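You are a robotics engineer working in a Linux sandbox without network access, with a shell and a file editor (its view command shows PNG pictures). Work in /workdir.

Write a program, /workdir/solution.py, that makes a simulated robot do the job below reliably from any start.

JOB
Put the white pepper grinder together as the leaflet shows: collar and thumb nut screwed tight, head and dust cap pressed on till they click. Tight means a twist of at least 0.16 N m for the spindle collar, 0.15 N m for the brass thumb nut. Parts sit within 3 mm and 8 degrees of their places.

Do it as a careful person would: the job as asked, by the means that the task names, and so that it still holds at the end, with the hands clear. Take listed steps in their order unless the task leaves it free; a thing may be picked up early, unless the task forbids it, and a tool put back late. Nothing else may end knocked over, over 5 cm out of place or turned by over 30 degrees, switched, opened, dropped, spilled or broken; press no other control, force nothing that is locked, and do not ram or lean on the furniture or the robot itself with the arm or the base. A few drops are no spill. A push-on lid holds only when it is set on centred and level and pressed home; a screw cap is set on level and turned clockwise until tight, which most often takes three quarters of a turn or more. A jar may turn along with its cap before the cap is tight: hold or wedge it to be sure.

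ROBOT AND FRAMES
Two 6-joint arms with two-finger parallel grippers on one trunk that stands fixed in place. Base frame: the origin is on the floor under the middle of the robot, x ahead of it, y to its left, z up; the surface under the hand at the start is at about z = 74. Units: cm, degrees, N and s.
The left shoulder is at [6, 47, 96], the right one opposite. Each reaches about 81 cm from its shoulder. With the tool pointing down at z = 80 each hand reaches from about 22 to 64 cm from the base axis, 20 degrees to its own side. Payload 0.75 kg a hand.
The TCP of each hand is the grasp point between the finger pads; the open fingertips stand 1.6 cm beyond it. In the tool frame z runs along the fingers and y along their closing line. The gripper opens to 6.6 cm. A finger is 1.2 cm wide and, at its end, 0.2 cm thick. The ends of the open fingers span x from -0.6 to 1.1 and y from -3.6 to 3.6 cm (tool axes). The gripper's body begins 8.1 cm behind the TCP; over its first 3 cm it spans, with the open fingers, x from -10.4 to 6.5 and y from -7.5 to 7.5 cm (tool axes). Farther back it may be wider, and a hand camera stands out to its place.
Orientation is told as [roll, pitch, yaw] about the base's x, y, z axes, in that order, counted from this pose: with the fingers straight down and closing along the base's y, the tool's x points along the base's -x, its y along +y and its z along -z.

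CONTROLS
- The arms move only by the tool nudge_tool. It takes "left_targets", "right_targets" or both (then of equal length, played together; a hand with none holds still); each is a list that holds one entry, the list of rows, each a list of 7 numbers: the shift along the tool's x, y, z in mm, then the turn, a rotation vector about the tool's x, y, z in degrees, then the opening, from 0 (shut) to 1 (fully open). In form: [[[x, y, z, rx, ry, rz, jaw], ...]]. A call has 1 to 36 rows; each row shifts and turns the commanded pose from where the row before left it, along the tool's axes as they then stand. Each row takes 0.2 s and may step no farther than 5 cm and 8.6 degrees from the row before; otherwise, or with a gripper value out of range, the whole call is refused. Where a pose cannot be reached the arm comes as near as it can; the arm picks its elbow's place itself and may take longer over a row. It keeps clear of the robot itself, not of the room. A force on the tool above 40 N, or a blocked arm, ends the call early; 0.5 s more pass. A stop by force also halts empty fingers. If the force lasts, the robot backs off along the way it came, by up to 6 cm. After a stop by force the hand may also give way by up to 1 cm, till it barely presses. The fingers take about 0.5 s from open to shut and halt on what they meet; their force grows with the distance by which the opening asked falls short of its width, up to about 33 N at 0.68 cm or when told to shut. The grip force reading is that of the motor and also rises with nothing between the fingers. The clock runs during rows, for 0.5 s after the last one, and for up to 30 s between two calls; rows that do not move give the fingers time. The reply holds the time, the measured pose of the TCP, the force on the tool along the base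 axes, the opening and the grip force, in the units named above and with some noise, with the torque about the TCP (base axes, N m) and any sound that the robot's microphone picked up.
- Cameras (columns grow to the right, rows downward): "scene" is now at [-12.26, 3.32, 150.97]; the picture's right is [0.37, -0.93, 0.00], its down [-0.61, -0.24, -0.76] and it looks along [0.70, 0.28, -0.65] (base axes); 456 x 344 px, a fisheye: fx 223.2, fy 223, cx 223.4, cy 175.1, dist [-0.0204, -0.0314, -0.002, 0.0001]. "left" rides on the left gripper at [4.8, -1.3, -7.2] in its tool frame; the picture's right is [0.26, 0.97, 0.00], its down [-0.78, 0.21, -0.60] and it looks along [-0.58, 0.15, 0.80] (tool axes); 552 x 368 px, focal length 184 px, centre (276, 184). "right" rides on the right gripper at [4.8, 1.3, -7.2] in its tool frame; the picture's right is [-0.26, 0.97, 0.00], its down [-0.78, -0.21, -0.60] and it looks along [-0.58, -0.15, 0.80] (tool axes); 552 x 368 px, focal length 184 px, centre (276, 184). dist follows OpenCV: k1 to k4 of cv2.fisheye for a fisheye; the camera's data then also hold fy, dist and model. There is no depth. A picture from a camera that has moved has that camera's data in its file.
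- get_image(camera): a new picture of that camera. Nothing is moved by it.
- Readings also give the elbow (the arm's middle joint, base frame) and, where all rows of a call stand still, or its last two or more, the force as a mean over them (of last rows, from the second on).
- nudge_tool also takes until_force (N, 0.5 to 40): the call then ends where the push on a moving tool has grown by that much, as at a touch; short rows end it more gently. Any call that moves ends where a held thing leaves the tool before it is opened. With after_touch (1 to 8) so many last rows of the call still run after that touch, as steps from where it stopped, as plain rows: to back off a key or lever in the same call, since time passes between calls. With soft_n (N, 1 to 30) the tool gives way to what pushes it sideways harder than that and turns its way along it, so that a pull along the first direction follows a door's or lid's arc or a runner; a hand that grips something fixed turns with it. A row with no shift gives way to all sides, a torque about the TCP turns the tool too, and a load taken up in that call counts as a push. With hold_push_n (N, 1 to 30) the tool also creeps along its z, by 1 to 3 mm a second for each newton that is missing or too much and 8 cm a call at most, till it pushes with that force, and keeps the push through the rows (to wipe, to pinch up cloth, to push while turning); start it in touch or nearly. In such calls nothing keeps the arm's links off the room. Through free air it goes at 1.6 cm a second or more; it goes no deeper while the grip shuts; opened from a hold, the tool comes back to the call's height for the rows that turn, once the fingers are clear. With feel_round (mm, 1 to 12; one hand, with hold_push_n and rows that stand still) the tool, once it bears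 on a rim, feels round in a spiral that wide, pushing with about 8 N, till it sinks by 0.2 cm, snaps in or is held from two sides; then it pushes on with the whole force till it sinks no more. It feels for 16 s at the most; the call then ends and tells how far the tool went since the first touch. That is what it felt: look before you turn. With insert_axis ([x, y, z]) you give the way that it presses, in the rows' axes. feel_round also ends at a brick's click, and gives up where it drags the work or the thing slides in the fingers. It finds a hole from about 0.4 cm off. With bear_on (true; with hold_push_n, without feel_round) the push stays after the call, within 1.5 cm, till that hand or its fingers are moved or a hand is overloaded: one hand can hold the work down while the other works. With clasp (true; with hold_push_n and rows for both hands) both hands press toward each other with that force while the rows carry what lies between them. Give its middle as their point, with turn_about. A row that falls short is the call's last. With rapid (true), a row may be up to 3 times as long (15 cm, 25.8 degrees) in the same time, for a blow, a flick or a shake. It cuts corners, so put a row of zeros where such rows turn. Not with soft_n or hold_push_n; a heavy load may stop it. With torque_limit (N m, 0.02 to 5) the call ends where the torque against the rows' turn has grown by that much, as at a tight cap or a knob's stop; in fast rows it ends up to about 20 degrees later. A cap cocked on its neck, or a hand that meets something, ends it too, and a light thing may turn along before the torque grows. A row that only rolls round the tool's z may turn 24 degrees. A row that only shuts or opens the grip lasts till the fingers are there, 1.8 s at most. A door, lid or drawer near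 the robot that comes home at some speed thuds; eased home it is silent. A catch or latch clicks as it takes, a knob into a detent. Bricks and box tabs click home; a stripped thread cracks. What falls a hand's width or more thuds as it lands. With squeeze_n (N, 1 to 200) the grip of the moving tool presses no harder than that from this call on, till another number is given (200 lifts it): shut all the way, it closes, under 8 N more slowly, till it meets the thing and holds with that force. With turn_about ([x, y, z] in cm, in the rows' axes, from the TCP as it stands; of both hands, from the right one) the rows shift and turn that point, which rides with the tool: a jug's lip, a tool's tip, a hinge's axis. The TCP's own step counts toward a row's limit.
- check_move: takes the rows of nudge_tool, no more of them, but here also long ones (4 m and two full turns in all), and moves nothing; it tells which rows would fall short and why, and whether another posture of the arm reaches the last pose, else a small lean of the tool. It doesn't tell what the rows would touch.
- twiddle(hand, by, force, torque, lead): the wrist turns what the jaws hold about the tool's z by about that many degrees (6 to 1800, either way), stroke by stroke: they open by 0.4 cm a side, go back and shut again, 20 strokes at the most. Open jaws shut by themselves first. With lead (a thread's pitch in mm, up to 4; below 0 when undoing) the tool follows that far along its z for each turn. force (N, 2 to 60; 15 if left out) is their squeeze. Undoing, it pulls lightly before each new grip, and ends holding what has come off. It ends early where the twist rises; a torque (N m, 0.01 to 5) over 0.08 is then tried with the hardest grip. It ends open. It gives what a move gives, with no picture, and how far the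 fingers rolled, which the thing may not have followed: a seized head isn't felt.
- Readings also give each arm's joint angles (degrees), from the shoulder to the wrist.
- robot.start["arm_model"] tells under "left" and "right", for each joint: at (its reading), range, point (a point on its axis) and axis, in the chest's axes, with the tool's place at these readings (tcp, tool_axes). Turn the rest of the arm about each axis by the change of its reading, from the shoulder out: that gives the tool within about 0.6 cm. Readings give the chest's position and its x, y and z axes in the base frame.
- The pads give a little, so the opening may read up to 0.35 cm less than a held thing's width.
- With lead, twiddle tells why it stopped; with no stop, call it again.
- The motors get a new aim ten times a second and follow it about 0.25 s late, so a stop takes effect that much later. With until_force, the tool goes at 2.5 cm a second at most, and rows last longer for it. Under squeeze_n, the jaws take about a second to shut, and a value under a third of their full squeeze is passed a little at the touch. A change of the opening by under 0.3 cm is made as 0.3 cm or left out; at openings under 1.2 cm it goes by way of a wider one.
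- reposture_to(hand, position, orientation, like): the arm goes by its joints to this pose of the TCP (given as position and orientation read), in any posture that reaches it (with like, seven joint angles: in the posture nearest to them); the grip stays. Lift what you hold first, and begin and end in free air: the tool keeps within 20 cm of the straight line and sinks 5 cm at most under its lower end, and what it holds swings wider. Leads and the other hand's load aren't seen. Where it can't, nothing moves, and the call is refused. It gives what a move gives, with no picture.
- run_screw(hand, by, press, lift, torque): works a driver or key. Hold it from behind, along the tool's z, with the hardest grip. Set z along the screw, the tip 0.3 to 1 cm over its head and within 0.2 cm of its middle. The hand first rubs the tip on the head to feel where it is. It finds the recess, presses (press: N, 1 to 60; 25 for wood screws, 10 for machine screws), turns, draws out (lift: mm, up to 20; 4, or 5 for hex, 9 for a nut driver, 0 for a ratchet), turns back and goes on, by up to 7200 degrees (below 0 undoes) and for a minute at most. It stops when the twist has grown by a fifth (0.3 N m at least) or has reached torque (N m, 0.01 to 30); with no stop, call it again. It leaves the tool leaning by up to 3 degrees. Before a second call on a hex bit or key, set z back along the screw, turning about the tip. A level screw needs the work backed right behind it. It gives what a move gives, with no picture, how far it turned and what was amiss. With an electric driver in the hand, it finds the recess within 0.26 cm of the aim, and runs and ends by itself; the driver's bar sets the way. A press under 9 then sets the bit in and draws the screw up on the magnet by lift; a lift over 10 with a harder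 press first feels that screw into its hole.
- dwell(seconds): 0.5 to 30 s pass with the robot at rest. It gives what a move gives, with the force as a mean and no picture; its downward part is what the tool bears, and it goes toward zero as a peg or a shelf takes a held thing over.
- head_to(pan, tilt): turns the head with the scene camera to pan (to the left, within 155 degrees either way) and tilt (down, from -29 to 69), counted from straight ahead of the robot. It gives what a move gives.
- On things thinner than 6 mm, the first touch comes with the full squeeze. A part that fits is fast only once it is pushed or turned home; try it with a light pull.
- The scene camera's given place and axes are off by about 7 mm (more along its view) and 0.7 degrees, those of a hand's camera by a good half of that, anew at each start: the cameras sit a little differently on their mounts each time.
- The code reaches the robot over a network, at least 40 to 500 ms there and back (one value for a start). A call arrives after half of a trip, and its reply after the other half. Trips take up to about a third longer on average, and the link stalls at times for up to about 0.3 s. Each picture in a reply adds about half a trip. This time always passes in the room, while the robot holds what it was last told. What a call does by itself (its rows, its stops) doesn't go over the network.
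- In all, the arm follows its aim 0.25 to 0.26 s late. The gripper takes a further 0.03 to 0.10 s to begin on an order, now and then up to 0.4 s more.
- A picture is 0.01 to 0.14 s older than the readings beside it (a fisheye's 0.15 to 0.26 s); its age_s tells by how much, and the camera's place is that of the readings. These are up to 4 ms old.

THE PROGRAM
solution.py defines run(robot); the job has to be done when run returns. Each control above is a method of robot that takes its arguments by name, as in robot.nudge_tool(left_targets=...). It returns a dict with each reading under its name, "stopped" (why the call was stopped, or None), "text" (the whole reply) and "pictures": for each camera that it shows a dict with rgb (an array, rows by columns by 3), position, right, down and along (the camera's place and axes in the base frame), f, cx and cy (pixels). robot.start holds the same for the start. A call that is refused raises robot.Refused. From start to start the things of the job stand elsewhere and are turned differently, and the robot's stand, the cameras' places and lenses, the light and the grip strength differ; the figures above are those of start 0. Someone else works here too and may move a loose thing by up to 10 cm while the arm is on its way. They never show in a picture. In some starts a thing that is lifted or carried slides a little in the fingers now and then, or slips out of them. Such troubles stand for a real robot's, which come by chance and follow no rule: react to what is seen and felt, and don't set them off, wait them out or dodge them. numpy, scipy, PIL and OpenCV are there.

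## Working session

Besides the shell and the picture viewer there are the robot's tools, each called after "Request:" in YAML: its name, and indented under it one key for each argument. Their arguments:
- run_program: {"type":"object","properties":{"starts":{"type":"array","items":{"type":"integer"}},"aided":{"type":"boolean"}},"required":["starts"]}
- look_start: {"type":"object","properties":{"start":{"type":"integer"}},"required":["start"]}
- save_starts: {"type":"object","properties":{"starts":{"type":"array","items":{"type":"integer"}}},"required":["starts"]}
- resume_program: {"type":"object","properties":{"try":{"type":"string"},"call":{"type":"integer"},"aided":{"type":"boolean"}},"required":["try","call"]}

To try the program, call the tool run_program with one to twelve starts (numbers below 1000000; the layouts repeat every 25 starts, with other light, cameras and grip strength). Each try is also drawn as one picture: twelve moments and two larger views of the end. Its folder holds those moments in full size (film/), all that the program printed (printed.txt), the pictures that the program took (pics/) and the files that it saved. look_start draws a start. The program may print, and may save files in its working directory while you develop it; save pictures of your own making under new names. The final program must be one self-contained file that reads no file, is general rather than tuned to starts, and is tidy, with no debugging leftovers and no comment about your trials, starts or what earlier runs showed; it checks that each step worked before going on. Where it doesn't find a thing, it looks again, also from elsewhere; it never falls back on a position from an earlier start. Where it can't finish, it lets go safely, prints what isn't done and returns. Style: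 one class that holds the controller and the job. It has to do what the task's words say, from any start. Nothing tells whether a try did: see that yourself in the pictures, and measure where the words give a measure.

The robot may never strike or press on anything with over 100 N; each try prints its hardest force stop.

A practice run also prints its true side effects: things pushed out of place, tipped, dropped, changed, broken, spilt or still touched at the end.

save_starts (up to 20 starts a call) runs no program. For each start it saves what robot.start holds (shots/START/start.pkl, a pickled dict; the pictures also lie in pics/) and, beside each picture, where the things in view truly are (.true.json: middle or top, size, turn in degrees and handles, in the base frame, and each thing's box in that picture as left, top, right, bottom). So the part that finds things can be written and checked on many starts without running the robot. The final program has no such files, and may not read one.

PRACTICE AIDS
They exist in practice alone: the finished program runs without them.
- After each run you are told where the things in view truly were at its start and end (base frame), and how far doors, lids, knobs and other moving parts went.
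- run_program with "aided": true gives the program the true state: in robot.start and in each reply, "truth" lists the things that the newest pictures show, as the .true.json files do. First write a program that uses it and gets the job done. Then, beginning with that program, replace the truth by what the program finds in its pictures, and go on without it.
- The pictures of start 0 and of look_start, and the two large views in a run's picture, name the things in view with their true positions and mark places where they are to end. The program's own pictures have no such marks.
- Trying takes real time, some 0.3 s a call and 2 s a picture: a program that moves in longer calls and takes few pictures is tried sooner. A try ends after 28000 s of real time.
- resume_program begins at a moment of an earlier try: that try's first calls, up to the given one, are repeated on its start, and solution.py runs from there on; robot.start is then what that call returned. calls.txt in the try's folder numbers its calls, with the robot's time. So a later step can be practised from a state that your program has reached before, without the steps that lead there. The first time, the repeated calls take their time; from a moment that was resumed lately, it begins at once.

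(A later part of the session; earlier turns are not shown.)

View /workdir/runs/049_start13/film.png

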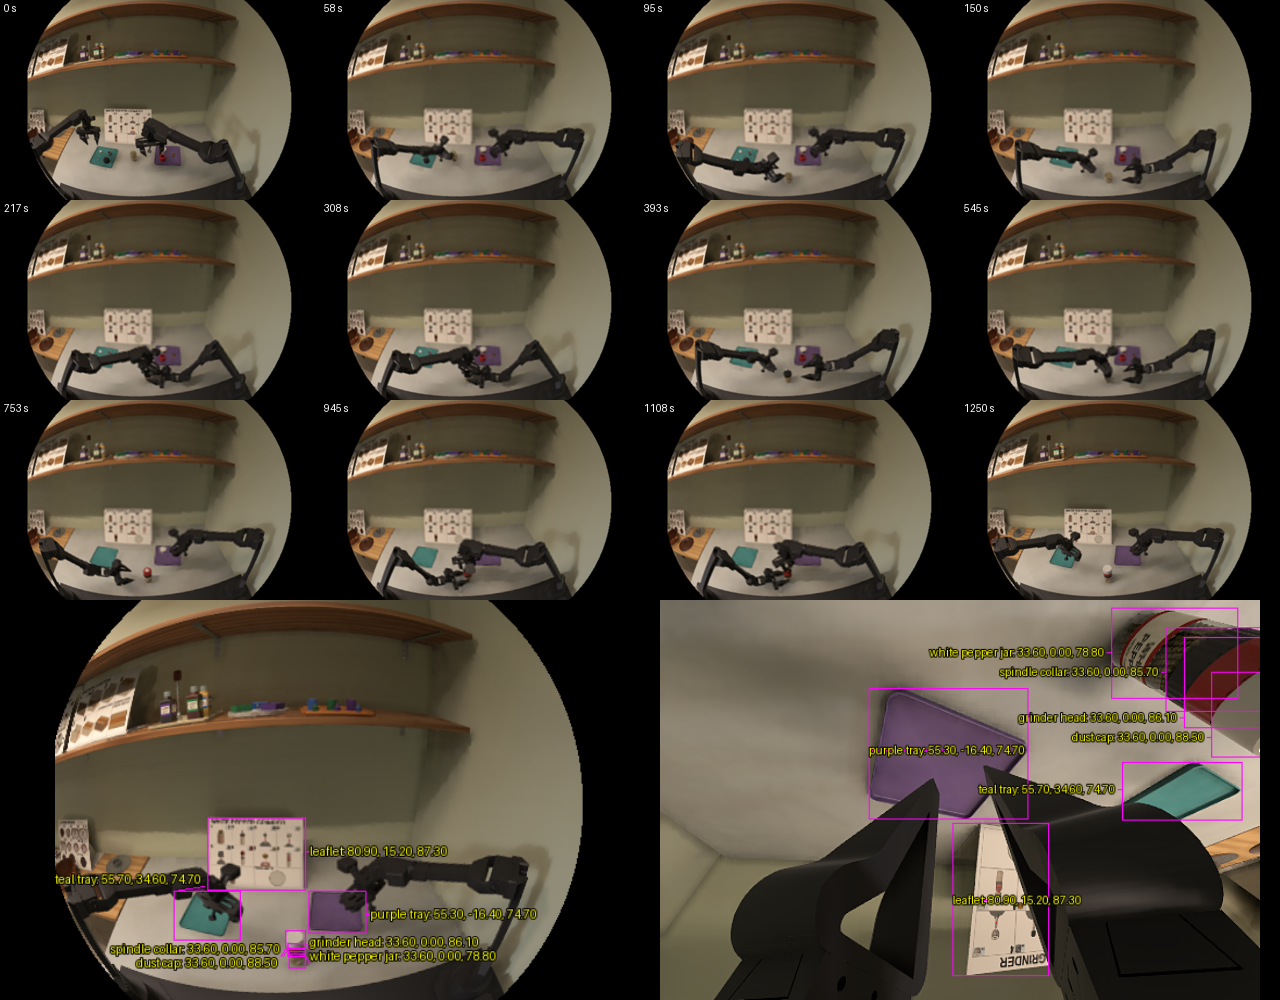

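```bash
cd /workdir; sed -n 985,1505p solution.py
```

```text
        """
        view = self.picture(hand)
        eye = self.camera(hand)[0][:3, 3]
        distance = {name: np.linalg.norm(self.pose(name)[:3, 3] - eye)
                    for name in self.known() if name not in self.unsure}
        found = {}
        for name in sorted(distance, key=lambda name: (name in ("jar", "spring"), distance[name])):
            fit = distance[name] < 36 and self.measure(view, name)
            if fit:
                found[name] = self.accept(view, name, fit)
        stack = [seen for name, seen in found.items() if name == "jar" or name in self.done]
        if stack:
            found["jar"] = sum(stack) >= min(len(stack), 2)
        if seek:
            self.map_rims(view)
        for name in seek:
            if not found.get(name):
                found[name] = self.discover(view, name)
        return found

    def looks_like(self, view, name, pose):
        """Whether the picture has a part's lines at this pose, or for the clear jar the colour of its corns."""
        if name == "jar":
            corns = self.values_at(view, self.likeness(view, name), name, pose, faces(name))
            return len(corns) < 25 or corns.mean() > LEAST_CORNS
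        blurry = name == "spring" and (self.parent[name] == view["hand"] or self.fallen[name])
        return blurry or self.agreement(view, name, pose).mean() > LEAST_AGREEMENT

    def accept(self, view, name, fit):
        """Takes a fit in, unless it is poor, far from the estimate, or has a part sunk into the stack.

        A part that shows elsewhere after the arms were under way may have been moved,
        so its shift must not go into the calibration.
        """
        if fit["quality"] - 0.008 * fit["surprise"] < LEAST_QUALITY[name] or fit["surprise"] > 25:
            return False
        if not self.looks_like(view, name, fit["pose"]):
            return False
        before, root = (self.state.copy(), self.cov.copy()), self.root(name)
        shift = np.linalg.norm((fit["pose"] - self.pose(name))[:2, 3])
        if shift > 1 and not self.parent[root] and self.sighted.get(root) != self.reading["time"]:
            self.loosen(root, on_ground(self.pose(root), 3))
        self.absorb(*fit["update"])
        if self.parent[name] == "jar" and self.in_stack(name)[2] < HEIGHTS[name][1] - 0.45:
            self.state, self.cov = before
            return False
        self.sighted[root] = self.reading["time"]
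        return True

    def locate(self, view, name, pose):
        """Begins the estimate of a resting part with what a picture shows."""
        self.assume(name, pose, on_ground(pose, 0.15))
        fit = self.measure(view, name, spread=on_ground(pose, 0.15))
        self.loosen(name, on_ground(pose, 2))
        if fit and name not in self.unsure:
            self.absorb(*fit["update"])

    def discover(self, view, name):
        """Searches a picture for a part; a jar whose corns are covered is told by what it bears."""
        for mark in [part for part in ("head", "collar") if self.parent.get(part) == name] + [name]:
            rise = 0 if mark == name else self.in_stack(mark)[2]
            score, pose = self.spot(view, mark, TABLE + rise if name == "jar" else None)
            if score > (0.15 if name in self.unsure else LEAST_SCORE[name]):
                self.locate(view, name, shifted(pose, [0, 0, -rise]))
                return True
        return False

    def weigh(self, view, name, guess):
        """Fits a guess at how a part rests; gives the fitted pose, how clearly it shows, and its merit."""
        quality, pose = self.measure_resting(view, name, guess)
        agreement = self.agreement(view, name, pose)
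        merit = quality * agreement.mean() * len(agreement) ** 0.55
        return pose, quality * agreement.mean(), merit * (1 + 0.5 * self.hollow(view, name, pose) * (name == "cap"))

    def viewpoints(self, hand, name):
        """Three tool frames round a part, as low as the things about it allow."""
        middle, obstacles = waist(name, self.pose(name)), self.obstacles(name)
        for height in (7, 9, 12, 16, 20):
            tools = [leaning(middle + [0, 0, height], self.heading(hand, middle) + swing, 20 - abs(swing) / 6)
                     for swing in range(-70, 71, 10)]
            tools = [tool for tool in tools
                     if self.clearance(tool, FULL_OPENING, obstacles) > 1.2 and self.posture(hand, tool) is not None]
            if len(tools) > 3:
                return tools[0], tools[-1], tools[len(tools) // 2]
        return ()

    def inspect(self, hand, name):
        """Learns from three sides how a part that may have fallen rests; tells whether it is there at all."""
        place = ground_under(name, self.pose(name))
        self.decoys.append(place[:2])
        guesses = self.ways_to_rest(name, place)
        merits, clearness = np.zeros(len(guesses)), np.zeros(len(guesses))
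        self.opening[hand] = FULL_OPENING
        for tool in self.viewpoints(hand, name):
            self.swing(hand, tool)
            view = self.picture(hand)
            self.map_rims(view)
            poses, clarity, merit = zip(*(self.weigh(view, name, guess) for guess in guesses))
            merits, clearness = merits + merit, clearness + np.divide(clarity, 3)
        if clearness[merits.argmax()] < LEAST_CLARITY[name]:
            return False
        self.decoys.pop()
        self.unsure.discard(name)
        self.locate(view, name, poses[merits.argmax()])
        return True

    def overview(self, hand, place):
        """Brings a hand's camera over a place on the table."""
        yaw = self.heading(hand, place)
        if not self.held(hand):
            self.opening[hand] = FULL_OPENING
        for back in (7, 11, 16, 22):
            tool = leaning(np.r_[place[:2], 93] - back * turn([0, 0, yaw])[:, 0], yaw, 18)
            if self.posture(hand, tool) is not None:
                return self.swing(hand, tool)

    def search(self, *names):
        """Looks for parts from one place after another, first near where they were last."""
        places = [np.array([x, y * side], float) for x, y in SEARCH_PLACES for side in (1, -1)]
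        if names[0] in self.parent:
            last = self.pose(names[0])[:2, 3]
            places = sorted([last, *places], key=lambda place: np.linalg.norm(place - last))
        for place in places:
            missing = [name for name in SEARCH_ORDER if name not in self.known() and name not in self.done[1:]]
            if not set(names) & set(missing):
                return
            hand = "left" if place[1] > 0 else "right"
            self.park(OTHER[hand])
            self.rise(hand)
            self.overview(hand, place)
            self.look(hand, seek=sorted(missing, key=lambda name: name not in names))

    def find(self, name):
        """Tells whether a part's place is known or can be found.

        It is sought upright, then as it may have fallen, and at last also at the places
        of the other loose parts, in case it has been taken for one of them.
        """
        if self.reading["time"] > PATIENCE:
            raise RuntimeError("the job has taken too long")
        self.search(name)
        if name not in self.known():
            self.doubt(name)
            self.decoys.clear()
            self.search(name)
        if name not in self.known():
            self.unsure.discard(name)
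            self.lost |= {other for other in self.known() if other != "jar" and not self.parent[other]}
            self.search(name)
        return name in self.known()

    def doubt(self, name):
        """Notes that a part may have fallen over."""
        if TILTS[name]:
            self.unsure.add(name)

    # --------------------------------------------------------------- handling

    def grip_frame(self, name, yaw, lean, pose=None):
        """Tool frame that holds a part, where it is or at a given pose."""
        _, tips, behind, _ = GRIPS[name]
        pose = self.pose(name) if pose is None else pose
        point = waist(name, pose)
        pad_drop = behind * np.cos(lean * RAD) + 0.5 * abs(np.sin(lean * RAD))
        point[2] = max(point[2], lowest(name, pose) + tips + pad_drop)
        return leaning(point, yaw, lean) @ frame([-PAD_MIDDLE, 0, behind - FINGERTIP])

    def surface(self, names):
        """Points on the surfaces of parts."""
        return np.vstack([np.zeros((0, 3))] + [carry(self.pose(name), circle(radius, height, 12))
                                               for name in names for radius, height in SHAPES[name]["outline"]])

    def obstacles(self, name):
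        """Points on everything that stands about, apart from a part and what it bears."""
        others = [other for other in self.known()
                  if name not in (other, self.root(other)) and self.parent[self.root(other)] is None]
        rims = PLAN[self.rims]
        return np.vstack([self.surface(others), np.c_[rims, np.full(len(rims), TRAY_RIM)], ROBOT_FRONT])

    def clearance(self, tool, opening, points, ground=TRAY_RIM, fingers=True):
        """Least distance from the hand to the points, and from its body to the level of the ground."""
        boxes = np.array(BODY_BOXES, float)
        bottom = tool[2, 3] + np.minimum(boxes[:, 0] * tool[2, :3], boxes[:, 1] * tool[2, :3]).sum(1).min()
        if fingers:
            finger = np.array(FINGER_BOXES) + [0, opening / 2, 0]
            boxes = np.vstack([boxes, finger, finger * [1, -1, 1]])
        outside = np.abs(carry(inverse(tool), points)[:, None] - boxes.mean(1)) - np.abs(boxes[:, 1] - boxes[:, 0]) / 2
        distance = np.linalg.norm(outside.clip(0), axis=2) + outside.max(2).clip(None, 0)
        return min(distance.min(), bottom - ground)

    def posture(self, hand, tool):
        """Joint angles for a tool frame with the forearm unrolled, if the arm need not stretch out for it."""
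        heading = self.heading(hand, tool[:3, 3])
        radial = leaning(tool[:3, 3], heading, np.arccos(np.clip(-tool[2, 2], -1, 1)) / RAD)
        joints = np.array([-heading * SIDE[hand], 25, 85, 0, 45, 0])
        for pose in (radial, tool):
            solved = self.solve(hand, pose, joints)
            joints = joints if solved is None else solved
        return solved if solved is not None and solved[2] > 36 and abs(solved[3]) < 100 else None

    def goal(self, hand, tool):
        joints = self.posture(hand, tool)
        if joints is None:
            raise RuntimeError(f"the {hand} hand cannot reach {np.round(tool[:3, 3])}")
        return joints

    def swing(self, hand, tool):
        """Moves a hand to a tool frame, over the top of whatever stands in the way."""
        obstacles, goal = self.obstacles(None), self.goal(hand, tool)
        way = [self.calibrated(hand, joints)[0] for joints in np.linspace(self.joints[hand], goal, 14)[1:-1]]
        if min(self.clearance(pose, self.opening[hand], obstacles, TABLE) for pose in way) < 0.7:
            self.rise(hand, CRUISE)
            self.sweep(hand, self.goal(hand, shifted(tool, [0, 0, max(0, CRUISE - tool[2, 3])])))
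        self.sweep(hand, goal)

    def sweep(self, hand, goal):
        """Moves by the joints, so that the wrist may pass its straight position."""
        pitches = self.joints[hand][4], goal[4]
        if min(pitches) < 10 and max(pitches) > -10:
            self.reposture(hand, self.chain(hand, goal - self.play[hand][0])[0], goal)
        for step in (3.0, 1.5, 1.0):
            way = np.abs((goal - self.joints[hand]) * [1.3, 1.3, 1, 0.5, 0.5, 0.5]).max()
            if not self.follow(hand, np.linspace(self.joints[hand], goal, int(way / step) + 2)[1:]):
                return
        raise RuntimeError(f"the {hand} arm is blocked")

    def rise(self, hand, height=90):
        """Draws a hand up out of whatever stands on the table."""
        tool = self.tool(hand)
        if tool[2, 3] < height - 1:
            self.move(hand, shifted(tool, [0, 0, height - tool[2, 3]]), step=1.2)

    def is_at(self, hand, tool):
        miss = inverse(self.tool(hand)) @ tool
        return np.linalg.norm(miss[:3, 3]) < 2 and np.linalg.norm(turn_vector(miss[:3, :3])) < 8

    def park(self, hand):
        """Takes a hand out of the way, to its own side."""
        tool = leaning([40, 19 * SIDE[hand], 93], -30 * SIDE[hand], 15)
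        if not self.is_at(hand, tool):
            self.rise(hand)
            self.swing(hand, tool)

    def tumble(self, name, yaw, lean):
        """The lean that brings a part, gripped like this, nearest to upright, and the tilt that it then settles at."""
        ahead, _, up = turn([0, 0, -yaw]) @ self.pose(name)[:3, 2]
        for goal in (0, *TILTS[name]):
            for side in (1, -1):
                exact = lean + wrapped(np.arctan2(ahead, up) / RAD - side * goal)
                possible = np.clip(exact, min(TUMBLE_LEANS), max(TUMBLE_LEANS))
                if abs(possible - exact) < (14 if goal else 34):
                    return possible, goal
        return lean, 180

    def grip_options(self, hand, name):
        """Headings and leans from which a part can be gripped, each with its cost."""
        pose, fallen = self.pose(name), self.fallen[name]
        heading = self.heading(hand, pose[:3, 3])
        yaws = [(heading + swing, 0) for swing in range(-90, 91, 15)]
        if fallen and not level(pose):
            askew = [(0, 0), (14, 1.5), (-14, 1.5)] + ([(90, 4)] if name in FLAT_ENDED and lying(pose) else [])
            yaws = [(tilt_and_yaw(pose)[1] + end + angle, cost) for end in (0, 180) for angle, cost in askew]
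        for yaw, cost in yaws:
            swing = abs(wrapped(yaw - heading))
            for rank, lean in enumerate(TUMBLE_LEANS if fallen else JAR_LEANS if name == "jar" else LEANS):
                left = self.tumble(name, yaw, lean)[1] if fallen else 0
                yield cost + swing / 60 + 0.2 * rank + left / 45, swing, yaw, lean

    def room(self, name, tool, opening, obstacles):
        """Least distance that the hand keeps on its way to a grip; far below zero if it would pinch something."""
        between = np.abs(carry(inverse(tool), obstacles) - [PAD_MIDDLE, 0, 0]) < [0.4, opening / 2, FINGERTIP]
        if between.all(1).any() and not self.parent[name]:
            return -np.inf
        own = self.surface([part for part in self.known() if name in (part, self.root(part))])
        ground = TRAY_RIM if lowest(name, self.pose(name)) > TABLE + 0.2 else TABLE
        way = [self.before_grip(name, tool, distance) for distance in (0, 2, 4, 7, 10)]
        return min(*(self.clearance(pose, opening, obstacles, ground) for pose in way),
                   self.clearance(tool, self.width(name, tool), obstacles, ground),
                   self.clearance(tool, 0, own, ground, fingers=False) + 0.5)

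    def choose_grip(self, hand, name):
        """Heading, lean and opening at which the hand reaches a part with most room, if there are any.

        After setbacks chance has a say, so that a grip that fails is not chosen for ever.
        """
        random, obstacles, options = np.random.default_rng(self.setbacks), self.obstacles(name), []
        for cost, swing, yaw, lean in self.grip_options(hand, name):
            cost += 0.6 * min(self.setbacks, 5) * random.random()
            tool = self.grip_frame(name, yaw, lean)
            for opening, risk in ((self.open_for(name), 0), (self.width(name, tool) + 0.7, 2.5)):
                room = self.room(name, tool, opening, obstacles)
                if room > -0.35:
                    options.append((cost + risk - 2 * min(room, 1.2) - 6 * min(room, 0.3), swing, yaw, lean, opening))
                if room > 0.3:
                    break
        for _, swing, yaw, lean, opening in sorted(options):
            tool = self.grip_frame(name, yaw, lean)
            postures = [self.posture(hand, pose) for pose in (tool, self.before_grip(name, tool, 10))]
            if all(joints is not None and (swing < 5 or abs(joints[4]) > 24) for joints in postures):
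                return yaw, lean, opening
        return None

    def before_grip(self, name, tool, distance):
        """The jar is approached along the fingers and from above, all else from straight above."""
        return shifted(tool, distance * (unit([0, 0, 0.3] - tool[:3, 2]) if name == "jar" else np.array([0, 0, 1])))

    def by_ends(self, name, tool):
        return abs(self.pose(name)[:3, 2] @ tool[:3, 1]) > 0.7

    def width(self, name, tool):
        """How wide a part is between the fingers."""
        return length(name) if self.by_ends(name, tool) else GRIPS[name][0]

    def hold(self, hand, name):
        """Ties a part that has just been gripped to the tool, centred between the fingers."""
        tool, part = self.tool(hand), self.pose(name)
        if not self.by_ends(name, tool):
            axis = unit(part[:3, 2] - tool[:3, 1] * (part[:3, 2] @ tool[:3, 1]))
            height = (tool[:3, 3] - part[:3, 3]) @ part[:3, 2]
            gripped = carry(part, [0, 0, height])
            gripped -= tool[:3, 1] * ((gripped - tool[:3, 3]) @ tool[:3, 1])
            part = frame(gripped - height * axis, np.c_[np.cross(tool[:3, 1], axis), tool[:3, 1], axis])
        self.assume(name, part, [0.15, 0.05, 0.15, 1.0, 3.0, 0], hand)

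    def grips(self, hand, name):
        return -0.65 < self.reading[hand + "_grip_width"] - self.width(name, self.tool(hand)) < 0.03

    def lose(self, name, place):
        self.assume(name, frame([*place[:2], TABLE]), [3, 3, 0, 0, 0, 0])
        self.lost.add(name)

    def check_grip(self, hand):
        """Ends the step if the fingers have closed on nothing where a part was."""
        name = self.held(hand)
        if name and self.reading[hand + "_grip_width"] < self.width(name, self.tool(hand)) - 0.75:
            if name != "jar" and np.hypot(*self.in_stack(name)[:2]) < 2:
                self.rest_on_stack(name)
            else:
                self.lose(name, self.pose(name)[:3, 3])
                self.doubt(name)
            raise RuntimeError(f"the {name} has slipped out of the hand")

    def open_for(self, name):
        return min(FULL_OPENING, GRIPS[name][0] + 1.6)

    def take(self, hand, name):
        """Closes in on a part, seeing on the way that it is still there, and grips it."""
        for _ in range(3):
            choice = self.choose_grip(hand, name)
            if not choice:
                return False
            *grip, opening = choice
            self.opening[hand] = opening
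            above = self.before_grip(name, self.grip_frame(name, *grip), 10)
            if self.is_at(hand, above):
                break
            self.swing(hand, above)
            if not self.look(hand, seek=[] if self.parent[name] or self.fallen[name] else [name]).get(name, True):
                return False
        for distance, step, within in ((6, 1.5, None), (2.8, 1.0, 0.4), (0, 0.4, 0.15)):
            self.move(hand, self.before_grip(name, self.grip_frame(name, *grip), distance), step, within)
            if not self.look(hand).get(name, True) and distance:
                return False
        self.set_opening(hand, 0)
        if not self.grips(hand, name):
            self.set_opening(hand, opening)
            self.doubt(name)
            return False
        self.hold(hand, name)
        self.setbacks = 0
        return True

    def hand_for(self, name):
        """The hand that holds a part, else a free one that can take it, by preference the nearer."""
        if self.parent[name] in HANDS:
            return self.parent[name]
        near = "left" if self.pose(name)[1, 3] > 0 else "right"
        hands = [hand for hand in (near, OTHER[near]) if not self.held(hand)]
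        return next((hand for hand in hands if self.choose_grip(hand, name)), hands[0])

    def pick_up(self, hand, name):
        """Takes a part, after a closer look if it may have fallen; else gives it up as lost."""
        apart = {each: np.linalg.norm((self.pose(name) - self.tool(each))[:2, 3]) for each in HANDS}
        if name == "jar" or name in self.unsure or self.fallen[name] or apart[OTHER[hand]] < 24:
            self.park(OTHER[hand])
        if apart[hand] > 20 or self.tool(hand)[2, 2] > -0.6:
            self.park(hand)
        if not (self.inspect(hand, name) if name in self.unsure else self.take(hand, name)):
            if self.setbacks or self.fallen[name]:
                self.doubt(name)
            self.setbacks += 1
            self.lose(name, waist(name, self.pose(name)))
            self.move(hand, self.before_grip(name, self.tool(hand), 5), step=1.0)

    def fetch(self, name):
        """Gets a part into a hand, upright, looking for it anew whenever it is not where it was."""
        for _ in range(14):
            if not self.find(name):
                raise RuntimeError(f"the {name} is nowhere to be seen")
            hand = self.hand_for(name)
            if self.held(hand) != name:
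                self.pick_up(hand, name)
            elif self.fallen[name]:
                self.put_down(hand, name, self.free_spot(hand, name))
            else:
                return hand
        raise RuntimeError(f"the {name} cannot be picked up")

    def upright(self, hand, name, foot, yaw=None):
        """Pose and offset with which move() sets the footing of a held part level at this point."""
        offset = inverse(self.tool(hand)) @ self.footing(name)
        across = offset[:3, :3].T @ [0, 1, 0]
        offset = offset @ frame(axes=turn([0, 0, np.arctan2(-across[0], across[1]) / RAD]))
        return frame(foot, turn([0, 0, yaw_and_lean(self.tool(hand))[0] if yaw is None else yaw])), offset

    def bring(self, hand, name, foot, yaw=None, step=1.5, within=None):
        pose, offset = self.upright(hand, name, foot, yaw)
        self.move(hand, pose, step, within, offset)

    def route(self, hand, name, goal, height):
        """Corners (x, y, z, yaw) of a held part's way: the hand swings in line with the arm as soon as it can."""
        start = self.footing(name)[:3, 3]
        swing = wrapped(yaw_and_lean(self.tool(hand))[0] - self.heading(hand, start))
        corners = [(start, swing)]
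        if name != "jar" and abs(swing) > 12:
            for place in np.linspace(start, goal, 12):
                foot, offset = self.upright(hand, name, [*place[:2], height], self.heading(hand, place))
                if self.posture(hand, foot @ inverse(offset)) is not None:
                    break
            corners += [(place, 0)] if np.allclose(place, start) else [(place, swing), (place, 0)]
        corners.append((goal, swing if name == "jar" else 0))
        return np.array([[*place[:2], height, self.heading(hand, place) + angle] for place, angle in corners])

    def transport(self, hand, name, goal):
        """Lifts a part as high as the things on the way demand, and carries it."""
        obstacles, to_tool = self.obstacles(name), inverse(self.upright(hand, name, goal)[1])
        for height in np.arange(TABLE + 1.6 if name == "jar" else TRAY_RIM + 1.3, 93, 1.0):
            corners = self.route(hand, name, goal, height)
            way = np.vstack([np.linspace(*leg, 12)[1:] for leg in zip(corners, corners[1:])])
            tools = [frame(foot, turn([0, 0, yaw])) @ to_tool for *foot, yaw in way]
            room = min(self.clearance(tool, GRIPS[name][0], obstacles) for tool in tools)
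            tall = obstacles[obstacles[:, 2] > height - 1.1]
            apart = np.linalg.norm(tall[:, None, :2] - way[:, :2], axis=2)
            if room > 1 and (apart > SHAPES[name]["patch"][0] + 1.5).all():
                break
        self.bring(hand, name, corners[0, :3], step=0.6, within=0.4)
        for *foot, yaw in corners[1:]:
            self.bring(hand, name, foot, yaw, step=1.0)

    def lower(self, hand, name, foot):
        pose, offset = self.upright(hand, name, foot)
        return self.follow(hand, self.path(hand, pose, 0.25, offset), learn=False)

    def free_spot(self, hand, name):
        """A place on the bare table with room for the hand at all leans."""
        def room(place):
            tools = [leaning(place + [0, 0, 2.5], self.heading(hand, place), lean) for lean in TUMBLE_LEANS]
            return min(self.clearance(tool, FULL_OPENING, obstacles, TABLE) for tool in tools)

        obstacles = self.obstacles(name)
        places = [np.array([x, y * SIDE[hand], TABLE]) for x, y in FREE_SPOTS]
        return max(places, key=lambda place: min(room(place), 1))

    def touch_down(self, hand, name):
        """Lowers a held part until the table bears it, also if it has slid in the fingers."""
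        start, way = self.tool(hand), lowest(name, self.pose(name)) - TABLE + 0.4
        for depth in np.linspace(max(way - 2.6, 0), way, int(min(way, 2.6) / 0.5) + 2)[1:]:
            path = self.path(hand, shifted(start, [0, 0, -depth]), 0.3, np.eye(4))
            if self.follow(hand, path, learn=False) or self.tool(hand)[2, 3] > start[2, 3] - depth + 0.7:
                break
        self.press(hand, 0)

    def put_down(self, hand, name, place):
        """Sets a held part on the bare table, as near to upright as the wrist can turn it, and draws back."""
        self.transport(hand, name, place)
        if self.fallen[name]:
            self.turn_over(hand, name, place)
        else:
            self.loosen(name, SLIDE)
            self.look(hand)
            self.bring(hand, name, [*place[:2], min(self.pose(name)[2, 3], TABLE + 2.4)], step=0.6)
        self.touch_down(hand, name)
        if name == "jar":
            self.stand(name)
        else:
            self.assume(name, resting(name, [*waist(name, self.pose(name))[:2], TABLE]), [1, 1, 0, 0, 0, 0])
            self.doubt(name)
        self.set_opening(hand, self.open_for(name))
        self.look(hand)
        self.move(hand, self.before_grip(name, self.tool(hand), 9), step=0.8)

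    def turn_over(self, hand, name, place):
        """Tumbles a held part toward upright, a little above a place."""
        tool = self.tool(hand)
        yaw, lean = yaw_and_lean(tool)
        offset = frame(carry(inverse(tool), waist(name, self.pose(name))))
        goal = leaning(place + [0, 0, SHAPES[name]["patch"][0] + 2.4], yaw, self.tumble(name, yaw, lean)[0])
        self.move(hand, goal, offset=offset)

    def press(self, hand, force, joints=None):
        """Aims the joints so that the hand stays at these angles, or where it is, and presses straight down."""
        joints = self.joints[hand] if joints is None else joints
        tool, per_joint, _ = self.calibrated(hand, joints)
        levers = -(per_joint[2] + np.cross(per_joint[3:].T, tool[:3, 3])[:, 2]) / RAD / 100
        middle, half = self.play[hand]
        aimed = joints - middle + force * levers / STIFFNESS
        aimed[1] += half[1] * np.sign(force)
        path = np.linspace(self.joints_for(hand, self.aim[hand], joints), aimed, 3)[1:]
        return self.send(hand, [self.chain(hand, joints)[0] for joints in path])

    def roll(self, hand, angle, step=7.5, **options):
        """Rolls the wrist, clockwise from above for a positive angle."""
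        count = int(np.ceil(abs(angle) / step))
        aims = [self.aim[hand] @ frame(axes=turn([0, 0, angle * (i + 1) / count])) for i in range(count)]
        return self.send(hand, aims, **options)

    # -------------------------------------------------------------- the stack

    def on_axis(self, height):
        return carry(self.pose("jar"), [0, 0, height])
```

```bash
cd /workdir; sed -n 1505,1870p solution.py
```

```text
    def in_stack(self, name):
        """Where a part's foot is in the jar's frame."""
        return carry(inverse(self.pose("jar")), self.pose(name)[:3, 3])

    def rest_on_stack(self, name):
        self.assume(name, self.pose("jar") @ frame([0, 0, HEIGHTS[name][0]]), [0.08, 0.08, 0.2, 2.5, 2.5, 0], "jar")
        self.unsure.discard(name)

    def off_spot(self):
        return np.linalg.norm(self.on_axis(0) - WORK_SPOT)

    def confirm_stack(self, *hands):
        """Makes sure with these hands' cameras that the jar still stands at the work spot."""
        for spread in (0.4, 1.0, 1.0):
            if all([self.look(hand).get("jar", True) for hand in hands]):
                break
            self.stand("jar", spread)
        else:
            self.lost.add("jar")
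        if "jar" in self.lost or self.off_spot() > 3:
            raise RuntimeError("the jar is not where it was")

    def side_frame(self, hand, height, lean, back):
        """Tool frame that points at the jar's axis from the side."""
        yaw = -75 * SIDE[hand]
        return leaning(self.on_axis(height) - back * turn([0, 0, yaw])[:, 0], yaw, lean)

    def watch(self, hand):
        """Stations a hand so that its camera sees the stack from the side, after a look whether the way is free."""
        if not self.is_at(hand, self.side_frame(hand, *WATCH)):
            self.opening[hand] = FULL_OPENING
            self.park(hand)
            self.swing(hand, self.side_frame(hand, *LOOKOUT))
            self.confirm_stack(hand)
            self.swing(hand, self.side_frame(hand, *WATCH))
        self.confirm_stack(hand)

    def place_jar(self):
        """Has the jar stand where both hands can work on it."""
        if not self.find("jar"):
            raise RuntimeError("the jar is nowhere to be seen")
        if self.parent["jar"] or self.off_spot() > 2.2:
            hand = self.fetch("jar")
            self.put_down(hand, "jar", WORK_SPOT)
            self.confirm_stack(hand)
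            self.park(hand)

    def see_held(self, hand, name):
        """Looks at a held part from both sides, allowing for more and more of a slide in the fingers."""
        for slide in (0.15, 1, 2.5):
            self.loosen(name, slide * SLIDE)
            if any([self.look(each).get(name) for each in (hand, OTHER[hand])]):
                return

    def align(self, hand, name, height):
        """Holds a part on the stack's axis at a height."""
        for _ in range(4):
            self.bring(hand, name, self.on_axis(height), step=0.5, within=0.08)
            self.see_held(hand, name)
            if np.hypot(*self.in_stack(name)[:2]) < 0.09:
                return

    def sink(self, hand, name, height):
        """Lowers a part along the stack's axis; tells whether it got to the height."""
        highest = height + (0.22 if name == "nut" else 0.4)
        self.lower(hand, name, self.on_axis(height - 0.15))
        if self.in_stack(name)[2] > highest - 0.05:
            self.lower(hand, name, self.on_axis(height - 0.35))
            self.see_held(hand, name)
        return self.in_stack(name)[2] < highest

    def slide_on(self, hand, name):
        """Leads a part past the edges of the stack to where it rests; tells whether it got there."""
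        rest = HEIGHTS[name][0]
        for entry in ENTRIES[name]:
            self.align(hand, name, entry + 0.45)
            if entry - rest > 1.5 and not self.sink(hand, name, entry - 0.7):
                return False
        return self.sink(hand, name, rest)

    def set_on(self, hand, name):
        """Carries a held part over the stack, sets it on and lets go."""
        above = ENTRIES[name][0] + 1.8
        if np.hypot(*self.in_stack(name)[:2]) > 3:
            beside = self.on_axis(above) + [8, 11 * SIDE[hand], 0]
            self.transport(hand, name, beside)
            self.watch(OTHER[hand])
            self.bring(hand, name, beside)
            self.loosen(name, SLIDE)
            self.confirm_stack(hand, OTHER[hand])
        for _ in range(3):
            self.bring(hand, name, self.on_axis(above), self.heading(hand, self.on_axis(0)), step=1.0)
            self.watch(OTHER[hand])
            self.loosen(name, SLIDE)
            self.see_held(hand, name)
            if self.slide_on(hand, name):
                break
            self.bring(hand, name, self.on_axis(above - 1.2), step=0.4)
            self.stand("jar")
        else:
            self.let_go(hand)
            raise RuntimeError(f"the {name} does not go on")
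        self.press(hand, 0)
        self.rest_on_stack(name)
        self.set_opening(hand, self.open_for(name))
        self.stand("jar")
        self.draw_up(hand)

    def take_off(self, hand, name):
        """Lifts a part that sits badly off the stack, while the other hand holds the jar down."""
        self.hold_jar(OTHER[hand])
        if not self.take(hand, name):
            self.miss_on_stack(hand, name)
        self.bring(hand, name, self.on_axis(ENTRIES[name][0] + 1.8), step=0.4)
        self.free_jar(OTHER[hand])

    def draw_up(self, hand):
        """Lifts the open fingers straight up, clear of the stack."""
        tool = self.tool(hand)
        self.move(hand, shifted(tool, [0, 0, max(0, self.on_axis(SPINDLE_TOP + 4.2)[2] - tool[2, 3])]), step=0.7)

    def hover(self, hand, name, swing=0):
        """Brings a hand over the stack, as it would stand before gripping a part there."""
        yaw = self.heading(hand, self.on_axis(0)) + swing
        self.swing(hand, self.grip_frame(name, yaw, 20, frame(self.on_axis(SPINDLE_TOP + 3))))

    def sits(self, hand, name, low, high):
        """Looks whether a part on the stack stands straight, with its foot between these heights."""
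        slack, tilt = SLACK[name]
        sightings = 0
        for swing, spread in SECOND_LOOKS:
            if swing is not None:
                self.hover(hand, name, swing)
            self.loosen(name, spread)
            if [self.look(each).get(name) for each in (hand, OTHER[hand])][0]:
                if self.pose(name)[2, 2] > np.cos(tilt * RAD) and low - slack < self.in_stack(name)[2] < high + slack:
                    return True
                sightings += 1
            if sightings > 1:
                break
        if not sightings:
            self.miss_on_stack(hand, name)
        return False

    def miss_on_stack(self, hand, name):
        """Ends a step whose part seems to have fallen off, so that it is looked for on the table."""
        self.lose(name, self.on_axis(0) + [5, 5 * SIDE[hand], 0])
        self.doubt(name)
        raise RuntimeError(f"the {name} is not on the grinder")

    def clicked(self):
        return any("snap" in sound or "click" in sound for sound in self.sounds)

    def push_home(self, hand, name):
        """Presses on a part's top with the fingertips, harder and harder, until it clicks."""
        def fingertips(gap):
            height = self.in_stack(name)[2] + length(name) + gap
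            tcp = self.on_axis(height + FINGERTIP)
            return leaning(tcp, self.heading(hand, tcp), 0) @ frame([-PAD_MIDDLE, 0, 0])

        self.opening[hand] = SNAP_FITS[name]
        self.move(hand, fingertips(1.3), step=1.0)
        self.look(hand)
        self.move(hand, fingertips(0.35), step=0.3, within=0.12)
        joints = self.path(hand, fingertips(0), 1, np.eye(4))[-1]
        for force in range(4, 30, 3):
            if self.press(hand, force, joints) or self.clicked():
                break
        self.press(hand, 0)
        self.stand("jar")
        self.draw_up(hand)
        self.loosen(name, [0.05, 0.05, 0.4, 2, 2, 0])

    # --------------------------------------------------------------- screwing

    def hold_jar(self, hand):
        """Grips the jar from the side and presses it lightly onto the table."""
        self.watch(hand)
        for back, rise, step in ((8, 2, 1.5), (4.4, 0.8, 0.7)):
            self.move(hand, self.side_frame(hand, 6.3 + rise, 85, back), step)
            self.look(hand)
        self.move(hand, self.side_frame(hand, 6.4, 85, 0.9), step=0.4, within=0.2)
        self.set_opening(hand, 0)
        if not self.grips(hand, "jar"):
            raise RuntimeError("the jar cannot be held")
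        self.press(hand, 4)

    def free_jar(self, hand):
        """Lets the jar go and draws back to watch it."""
        self.press(hand, 0)
        self.set_opening(hand, FULL_OPENING)
        self.stand("jar")
        self.move(hand, shifted(self.tool(hand) @ frame([0, 0, -7]), [0, 0, 1.5]), step=0.7)
        self.move(hand, self.side_frame(hand, *WATCH), step=1.5)

    def screwing_frame(self, hand, name, rise, offset):
        """Upright tool frame round a part, at the heading that the hand has."""
        tcp = self.pose(name)[:3, 3] + [0, 0, GRIPS[name][1] + FINGERTIP + rise]
        return leaning(tcp, yaw_and_lean(self.tool(hand))[0], 0) @ frame([-offset, 0, 0])

    def twist(self, hand):
        return self.reading[hand + "_torque"][2]

    def tighten(self, hand, name, idle, room):
        """Turns on in small steps till the twist is firm; gives the highest twist that two steps in a row had."""
        felt, peak = [0], 0
        for count in range(min(16, int(room / 3))):
            self.roll(hand, 3)
            if not self.grips(hand, name):
                break
            felt.append(self.twist(hand) - idle)
            peak = max(peak, min(felt[-2:]))
            if peak > FIRM_TWIST or (count > 4 and max(felt[-4:]) < 0.06):
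                break
        return peak

    def screw(self, hand, name):
        """Screws a part down stroke by stroke while the other hand holds the jar."""
        stroke, most = THREADS[name]
        first = 160 if hand == "left" else 160 - stroke
        self.hold_jar(OTHER[hand])
        self.opening[hand] = self.open_for(name)
        self.move(hand, self.screwing_frame(hand, name, 1.6, 0.1), step=1.0)
        turned, idle, peaks = 0, [0.05], []
        while not peaks or (peaks[-1] < FIRM_TWIST and sum(peak > LEAST_TWIST for peak in peaks) < 3):
            if turned > most or len(peaks) > 12:
                raise RuntimeError(f"the {name} does not get tight")
            self.roll(hand, SIDE[hand] * (self.joints[hand][5] - first))
            self.loosen("jar", [0.1, 0.1, 0.02, 0.1, 0.1, 0])
            self.loosen(name, [0, 0, 0.1, 0, 0, 0])
            self.look(hand)
            seating = bool(peaks) and peaks[-1] > 0.08
            self.move(hand, self.screwing_frame(hand, name, 0, PAD_MIDDLE if seating else 0.15), step=0.4, within=0.12)
            self.press(hand, 0)
            self.set_opening(hand, 0)
            if self.grips(hand, name):
                self.press(hand, 3)
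                stopped = seating or self.roll(hand, stroke, step=6, torque_limit=0.12)
                if stopped or self.twist(hand) > np.median(idle) + 0.1:
                    room = stroke + 12 - abs(self.joints[hand][5] - first)
                    peaks.append(self.tighten(hand, name, np.median(idle), room))
                else:
                    idle.append(self.twist(hand))
            turned += max(30, abs(self.joints[hand][5] - first))
            self.press(hand, 0)
            self.set_opening(hand, self.open_for(name))
        self.loosen(name, [0, 0, 0.15, 0, 0, 0])
        self.draw_up(hand)
        self.free_jar(OTHER[hand])

    # ---------------------------------------------------------------- the job

    def survey(self):
        """Calibrates both hand cameras and looks for all parts."""
        for hand in HANDS:
            self.sync(hand)
        for hand in HANDS:
            self.overview(hand, np.array([55, 24 * SIDE[hand]]))
            self.calibrate_mount(self.picture(hand))
        self.search(*SHAPES)

    def mount(self, name):
        """Gets a part to rest on the stack, and a hand to stand over it; gives that hand."""
        if not self.find(name):
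            # If it is not on the table, it can only be on the stack.
            self.rest_on_stack(name)
        hand = self.hand_for(name)
        self.watch(OTHER[hand])
        if self.parent[name] == "jar":
            self.opening[hand] = self.open_for(name)
            self.hover(hand, name)
        else:
            hand = self.fetch(name)
            self.sounds.clear()
            self.set_on(hand, name)
        rest, home = HEIGHTS[name]
        if not self.sits(hand, name, home, rest):
            self.take_off(hand, name)
            self.set_on(hand, name)
            if not self.sits(hand, name, home, rest):
                raise RuntimeError(f"the {name} does not sit straight")
        return hand

    def fit(self, name):
        """One step of the leaflet."""
        self.place_jar()
        if name == "jar":
            return
        hand, home = self.mount(name), HEIGHTS[name][1]
        if name in THREADS:
            self.screw(hand, name)
        elif name in SNAP_FITS and not self.clicked():
            self.push_home(hand, name)
            if not self.clicked():
                self.take_off(hand, name)
                self.let_go(hand)
                raise RuntimeError(f"the {name} has not clicked")
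        if (name in THREADS or name in SNAP_FITS) and not self.sits(hand, name, home, home):
            raise RuntimeError(f"the {name} is not home")
        self.park(hand)

    def clear_hand(self, hand):
        """Draws a hand back from the stack and lets go of it; a part that is being carried is kept."""
        tool = self.tool(hand)
        near = "jar" in self.parent and np.linalg.norm((tool[:3, 3] - self.on_axis(0))[:2]) < 7
        self.sync(hand)
        if not self.held(hand):
            self.set_opening(hand, FULL_OPENING)
        if near and not self.held(hand) and tool[2, 2] > -0.4:
            self.free_jar(hand)
        elif near and self.held(hand) != "jar":
            self.draw_up(hand)
        if not self.held(hand):
            self.park(hand)

    def let_go(self, hand):
        """Stands whatever a hand still holds on the table, and parks the hand."""
        name = self.held(hand)
        if name:
            self.put_down(hand, name, WORK_SPOT if name == "jar" else self.free_spot(hand, name))
        self.park(hand)

    def attempt(self, step, *arguments):
        """Runs a step; tells whether it worked."""
        try:
            step(*arguments)
        except (RuntimeError, ValueError, self.robot.Refused) as trouble:
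            print(trouble)
            return False
        return True

    def persist(self, step, *arguments):
        """Tries a step several times, with the hands cleared in between; tells whether it worked."""
        for failures in range(1, 7):
            if self.attempt(step, *arguments):
                return True
            for hand in sorted(HANDS, key=lambda hand: self.tool(hand)[2, 2]):
                self.attempt(self.clear_hand, hand)
            self.setbacks += 1
            self.distrust(failures)
        return False

    def assemble(self):
        """Does the steps in their order as far as they work, clears the hands and reports."""
        if self.persist(self.survey):
            for name in SHAPES:
                if not self.persist(self.fit, name):
                    break
                self.done.append(name)
        for hand in HANDS:
            self.persist(self.let_go, hand)
        missing = [name for name in SHAPES if name not in self.done]
        print("Not done: " + ", ".join(missing) if missing else "The grinder is assembled.")


def run(robot):
    GrinderAssembly(robot).assemble()
```

Request:
run_program:
  starts: [16,17,18,19,20,21,22,23,24]

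```text
start 16: the program ran to its end; ended at 1402 s after 592 calls; force stops 0; side effects: none; picture: runs/050_start16/film.png
truly, at the start (base frame, cm): white pepper jar middle [63.7, 7.9, 78.8], turned 128.0 degrees; cone burr middle [60.4, 36.9, 75.2], turned 89.0 degrees; ring burr middle [60.3, 28.4, 75.5], turned 89.0 degrees; spindle collar middle [52.3, 28.5, 77.7], turned 89.0 degrees; grinder head middle [50.3, -14.0, 76.2], turned 96.0 degrees; brass thumb nut middle [55.1, -22.0, 75.1], turned 96.0 degrees; dust cap middle [58.7, -13.1, 75.9], turned 96.0 degrees; purple tray middle [54.7, -17.5, 74.7], turned -84.0 degrees; teal tray middle [56.3, 32.4, 74.7], turned -91.0 degrees
truly, at the end (base frame, cm): white pepper jar middle [34.3, -0.3, 78.8], turned 100.0 degrees; spindle collar middle [34.3, -0.3, 85.7], turned 35.0 degrees; grinder head middle [34.3, -0.3, 86.1], turned 112.0 degrees; dust cap middle [34.3, -0.3, 88.5], turned 122.0 degrees; purple tray middle [54.7, -17.5, 74.7], turned -84.0 degrees; teal tray middle [56.3, 32.4, 74.7], turned -91.0 degrees; leaflet middle [81.5, 13.5, 87.3], turned -90.0 degrees
The grinder is assembled.

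start 17: the program ran to its end; ended at 1294 s after 552 calls; force stops 0; side effects: none; picture: runs/050_start17/film.png
truly, at the start (base frame, cm): white pepper jar middle [55.1, 5.3, 78.8], turned 149.0 degrees; cone burr middle [59.4, 27.3, 75.2], turned 80.0 degrees; ring burr middle [58.0, 18.9, 75.5], turned 80.0 degrees; spindle collar middle [50.1, 20.3, 77.7], turned 80.0 degrees; grinder head middle [52.0, -20.3, 76.2], turned 93.0 degrees; brass thumb nut middle [56.5, -28.5, 75.1], turned 93.0 degrees; dust cap middle [60.5, -19.8, 75.9], turned 93.0 degrees; teal tray middle [54.7, 23.5, 74.7], turned -100.0 degrees
truly, at the end (base frame, cm): white pepper jar middle [32.9, -0.8, 78.8], turned 127.0 degrees; spindle collar middle [32.9, -0.8, 85.7], turned 34.0 degrees; grinder head middle [32.9, -0.8, 86.1], turned 114.0 degrees; dust cap middle [32.9, -0.8, 88.5], turned 127.0 degrees; teal tray middle [54.7, 23.5, 74.7], turned -100.0 degrees; purple tray middle [56.3, -24.0, 74.7], turned -87.0 degrees; leaflet middle [80.4, -1.2, 87.3], turned -92.0 degrees
The grinder is assembled.

start 18: the program ran to its end; ended at 1162 s after 587 calls; force stops 0; side effects: none; picture: runs/050_start18/film.png
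truly, at the start (base frame, cm): white pepper jar middle [57.8, -8.1, 78.8], turned 159.0 degrees; coil spring middle [51.5, 29.2, 74.9], turned 87.0 degrees; cone burr middle [59.4, 28.7, 75.2], turned 87.0 degrees; ring burr middle [58.9, 20.2, 75.5], turned 87.0 degrees; spindle collar middle [51.0, 20.7, 77.7], turned 87.0 degrees; grinder head middle [51.5, -23.5, 76.2], turned 96.0 degrees; brass thumb nut middle [56.4, -31.5, 75.1], turned 96.0 degrees; dust cap middle [59.9, -22.6, 75.9], turned 96.0 degrees; teal tray middle [55.2, 24.4, 74.7], turned -93.0 degrees
truly, at the end (base frame, cm): white pepper jar middle [34.1, -0.3, 78.8], turned 175.0 degrees; spindle collar middle [34.1, -0.3, 85.7], turned 38.0 degrees; grinder head middle [34.1, -0.3, 86.1], turned 122.0 degrees; dust cap middle [34.1, -0.3, 88.5], turned 130.0 degrees; teal tray middle [55.2, 24.4, 74.7], turned -93.0 degrees; purple tray middle [55.9, -27.0, 74.7], turned -84.0 degrees; leaflet middle [79.9, 10.0, 87.3], turned -98.0 degrees
The grinder is assembled.

start 19: the program ran to its end; ended at 1294 s after 555 calls; force stops 0; side effects: none; picture: runs/050_start19/film.png
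truly, at the start (base frame, cm): white pepper jar middle [55.8, -4.1, 78.8], turned -139.0 degrees; cone burr middle [63.0, 28.2, 75.2], turned 71.0 degrees; ring burr middle [60.2, 20.1, 75.5], turned 71.0 degrees; spindle collar middle [52.7, 22.7, 77.7], turned 71.0 degrees; grinder head middle [50.9, -23.9, 76.2], turned 96.0 degrees; brass thumb nut middle [55.7, -32.0, 75.1], turned 96.0 degrees; dust cap middle [59.3, -23.1, 75.9], turned 96.0 degrees
truly, at the end (base frame, cm): white pepper jar middle [33.8, 0.7, 78.8], turned -120.0 degrees; spindle collar middle [33.8, 0.7, 85.7], turned 48.0 degrees; grinder head middle [33.8, 0.7, 86.2], turned 126.0 degrees; dust cap middle [33.8, 0.7, 88.5], turned 132.0 degrees; purple tray middle [55.3, -27.5, 74.7], turned -84.0 degrees; teal tray middle [57.8, 25.2, 74.7], turned -109.0 degrees; leaflet middle [82.0, -7.2, 87.3], turned -91.0 degrees
The grinder is assembled.

start 20: the program ran to its end; ended at 1108 s after 554 calls; force stops 0; side effects: none; picture: runs/050_start20/film.png
truly, at the start (base frame, cm): white pepper jar middle [56.9, 6.0, 78.8], turned 38.0 degrees; coil spring middle [50.2, 29.9, 74.9], turned 94.0 degrees; cone burr middle [58.2, 30.5, 75.2], turned 94.0 degrees; ring burr middle [58.8, 22.1, 75.5], turned 94.0 degrees; spindle collar middle [50.9, 21.4, 77.7], turned 94.0 degrees; grinder head middle [50.2, -17.2, 76.2], turned 92.0 degrees; brass thumb nut middle [54.5, -25.6, 75.1], turned 92.0 degrees; dust cap middle [58.7, -16.9, 75.9], turned 92.0 degrees; purple tray middle [54.3, -21.1, 74.7], turned -88.0 degrees; teal tray middle [54.5, 25.7, 74.7], turned -86.0 degrees
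truly, at the end (base frame, cm): white pepper jar middle [33.9, 0.3, 78.8], turned 18.0 degrees; spindle collar middle [33.9, 0.3, 85.7], turned 65.0 degrees; grinder head middle [33.9, 0.3, 86.1], turned 114.0 degrees; dust cap middle [33.9, 0.3, 88.5], turned 122.0 degrees; purple tray middle [54.3, -21.1, 74.7], turned -88.0 degrees; teal tray middle [54.5, 25.7, 74.7], turned -86.0 degrees; leaflet middle [79.9, 5.6, 87.3], turned -89.0 degrees
The grinder is assembled.

start 21: the program ran to its end; ended at 1181 s after 584 calls; force stops 0; side effects: none; picture: runs/050_start21/film.png
truly, at the start (base frame, cm): white pepper jar middle [55.9, 2.8, 78.8], turned 25.0 degrees; cone burr middle [60.6, 35.5, 75.2], turned 89.0 degrees; ring burr middle [60.4, 27.1, 75.5], turned 89.0 degrees; spindle collar middle [52.4, 27.2, 77.7], turned 89.0 degrees; grinder head middle [54.4, -13.8, 76.2], turned 102.0 degrees; brass thumb nut middle [60.1, -21.2, 75.1], turned 102.0 degrees; dust cap middle [62.7, -12.0, 75.9], turned 102.0 degrees; teal tray middle [56.5, 31.1, 74.7], turned -91.0 degrees
truly, at the end (base frame, cm): white pepper jar middle [33.2, -0.3, 78.8], turned -2.0 degrees; spindle collar middle [33.2, -0.3, 85.7], turned 29.0 degrees; grinder head middle [33.2, -0.3, 86.1], turned 122.0 degrees; dust cap middle [33.2, -0.3, 88.6], turned 132.0 degrees; purple tray middle [59.1, -16.8, 74.7], turned -78.0 degrees; teal tray middle [56.5, 31.1, 74.7], turned -91.0 degrees; leaflet middle [82.9, 12.4, 87.3], turned -89.0 degrees
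The grinder is assembled.

start 22: the program ran to its end; ended at 1256 s after 568 calls; force stops 0; side effects: none; picture: runs/050_start22/film.png
truly, at the start (base frame, cm): white pepper jar middle [58.1, -8.2, 78.8], turned -128.0 degrees; cone burr middle [61.5, 27.4, 75.2], turned 73.0 degrees; ring burr middle [59.0, 19.3, 75.5], turned 73.0 degrees; spindle collar middle [51.4, 21.6, 77.7], turned 73.0 degrees; grinder head middle [51.5, -22.5, 76.2], turned 90.0 degrees; brass thumb nut middle [55.5, -31.0, 75.1], turned 90.0 degrees; dust cap middle [60.0, -22.5, 75.9], turned 90.0 degrees; purple tray middle [55.5, -26.5, 74.7], turned -90.0 degrees; teal tray middle [56.4, 24.3, 74.7], turned -107.0 degrees
truly, at the end (base frame, cm): white pepper jar middle [33.4, 0.3, 78.8], turned -107.0 degrees; spindle collar middle [33.4, 0.3, 85.7], turned 26.0 degrees; grinder head middle [33.4, 0.3, 86.1], turned 121.0 degrees; dust cap middle [33.4, 0.3, 88.5], turned 123.0 degrees; teal tray middle [56.4, 24.3, 74.7], turned -107.0 degrees; purple tray middle [55.5, -26.5, 74.7], turned -90.0 degrees; leaflet middle [81.1, -4.4, 87.3], turned -90.0 degrees
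The grinder is assembled.

start 23: the program ran to its end; ended at 1115 s after 540 calls; force stops 0; side effects: none; picture: runs/050_start23/film.png
truly, at the start (base frame, cm): white pepper jar middle [58.7, 4.9, 78.8], turned -126.0 degrees; coil spring middle [51.9, 28.6, 74.9], turned 87.0 degrees; cone burr middle [59.9, 28.1, 75.2], turned 87.0 degrees; ring burr middle [59.4, 19.6, 75.5], turned 87.0 degrees; spindle collar middle [51.4, 20.1, 77.7], turned 87.0 degrees; grinder head middle [51.9, -20.1, 76.2], turned 94.0 degrees; brass thumb nut middle [56.4, -28.3, 75.1], turned 94.0 degrees; dust cap middle [60.3, -19.5, 75.9], turned 94.0 degrees; purple tray middle [56.1, -23.8, 74.7], turned -86.0 degrees
truly, at the end (base frame, cm): white pepper jar middle [33.5, -0.6, 78.8], turned -149.0 degrees; spindle collar middle [33.5, -0.6, 85.7], turned 55.0 degrees; grinder head middle [33.5, -0.6, 86.1], turned 115.0 degrees; dust cap middle [33.5, -0.6, 88.5], turned 125.0 degrees; teal tray middle [55.6, 23.9, 74.7], turned -93.0 degrees; purple tray middle [56.1, -23.8, 74.7], turned -86.0 degrees
The grinder is assembled.

start 24: the program ran to its end; ended at 1286 s after 575 calls; force stops 0; side effects: none; picture: runs/050_start24/film.png
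truly, at the start (base frame, cm): white pepper jar middle [59.2, 8.4, 78.8], turned -39.0 degrees; coil spring middle [53.4, 34.7, 74.9], turned 85.0 degrees; cone burr middle [61.3, 33.9, 75.2], turned 85.0 degrees; ring burr middle [60.5, 25.5, 75.5], turned 85.0 degrees; spindle collar middle [52.6, 26.2, 77.7], turned 85.0 degrees; grinder head middle [51.0, -17.1, 76.2], turned 82.0 degrees; brass thumb nut middle [53.8, -26.1, 75.1], turned 82.0 degrees; dust cap middle [59.4, -18.3, 75.9], turned 82.0 degrees; teal tray middle [56.9, 29.8, 74.7], turned -95.0 degrees; purple tray middle [54.4, -21.7, 74.7], turned -98.0 degrees
truly, at the end (base frame, cm): white pepper jar middle [33.1, -1.4, 78.8], turned -61.0 degrees; spindle collar middle [33.1, -1.4, 85.7], turned 50.0 degrees; grinder head middle [33.1, -1.4, 86.1], turned 122.0 degrees; dust cap middle [33.1, -1.4, 88.5], turned 113.0 degrees; purple tray middle [54.4, -21.7, 74.7], turned -98.0 degrees; teal tray middle [56.9, 29.8, 74.7], turned -95.0 degrees; leaflet middle [81.0, 1.2, 87.3], turned -95.0 degrees
The grinder is assembled.
```

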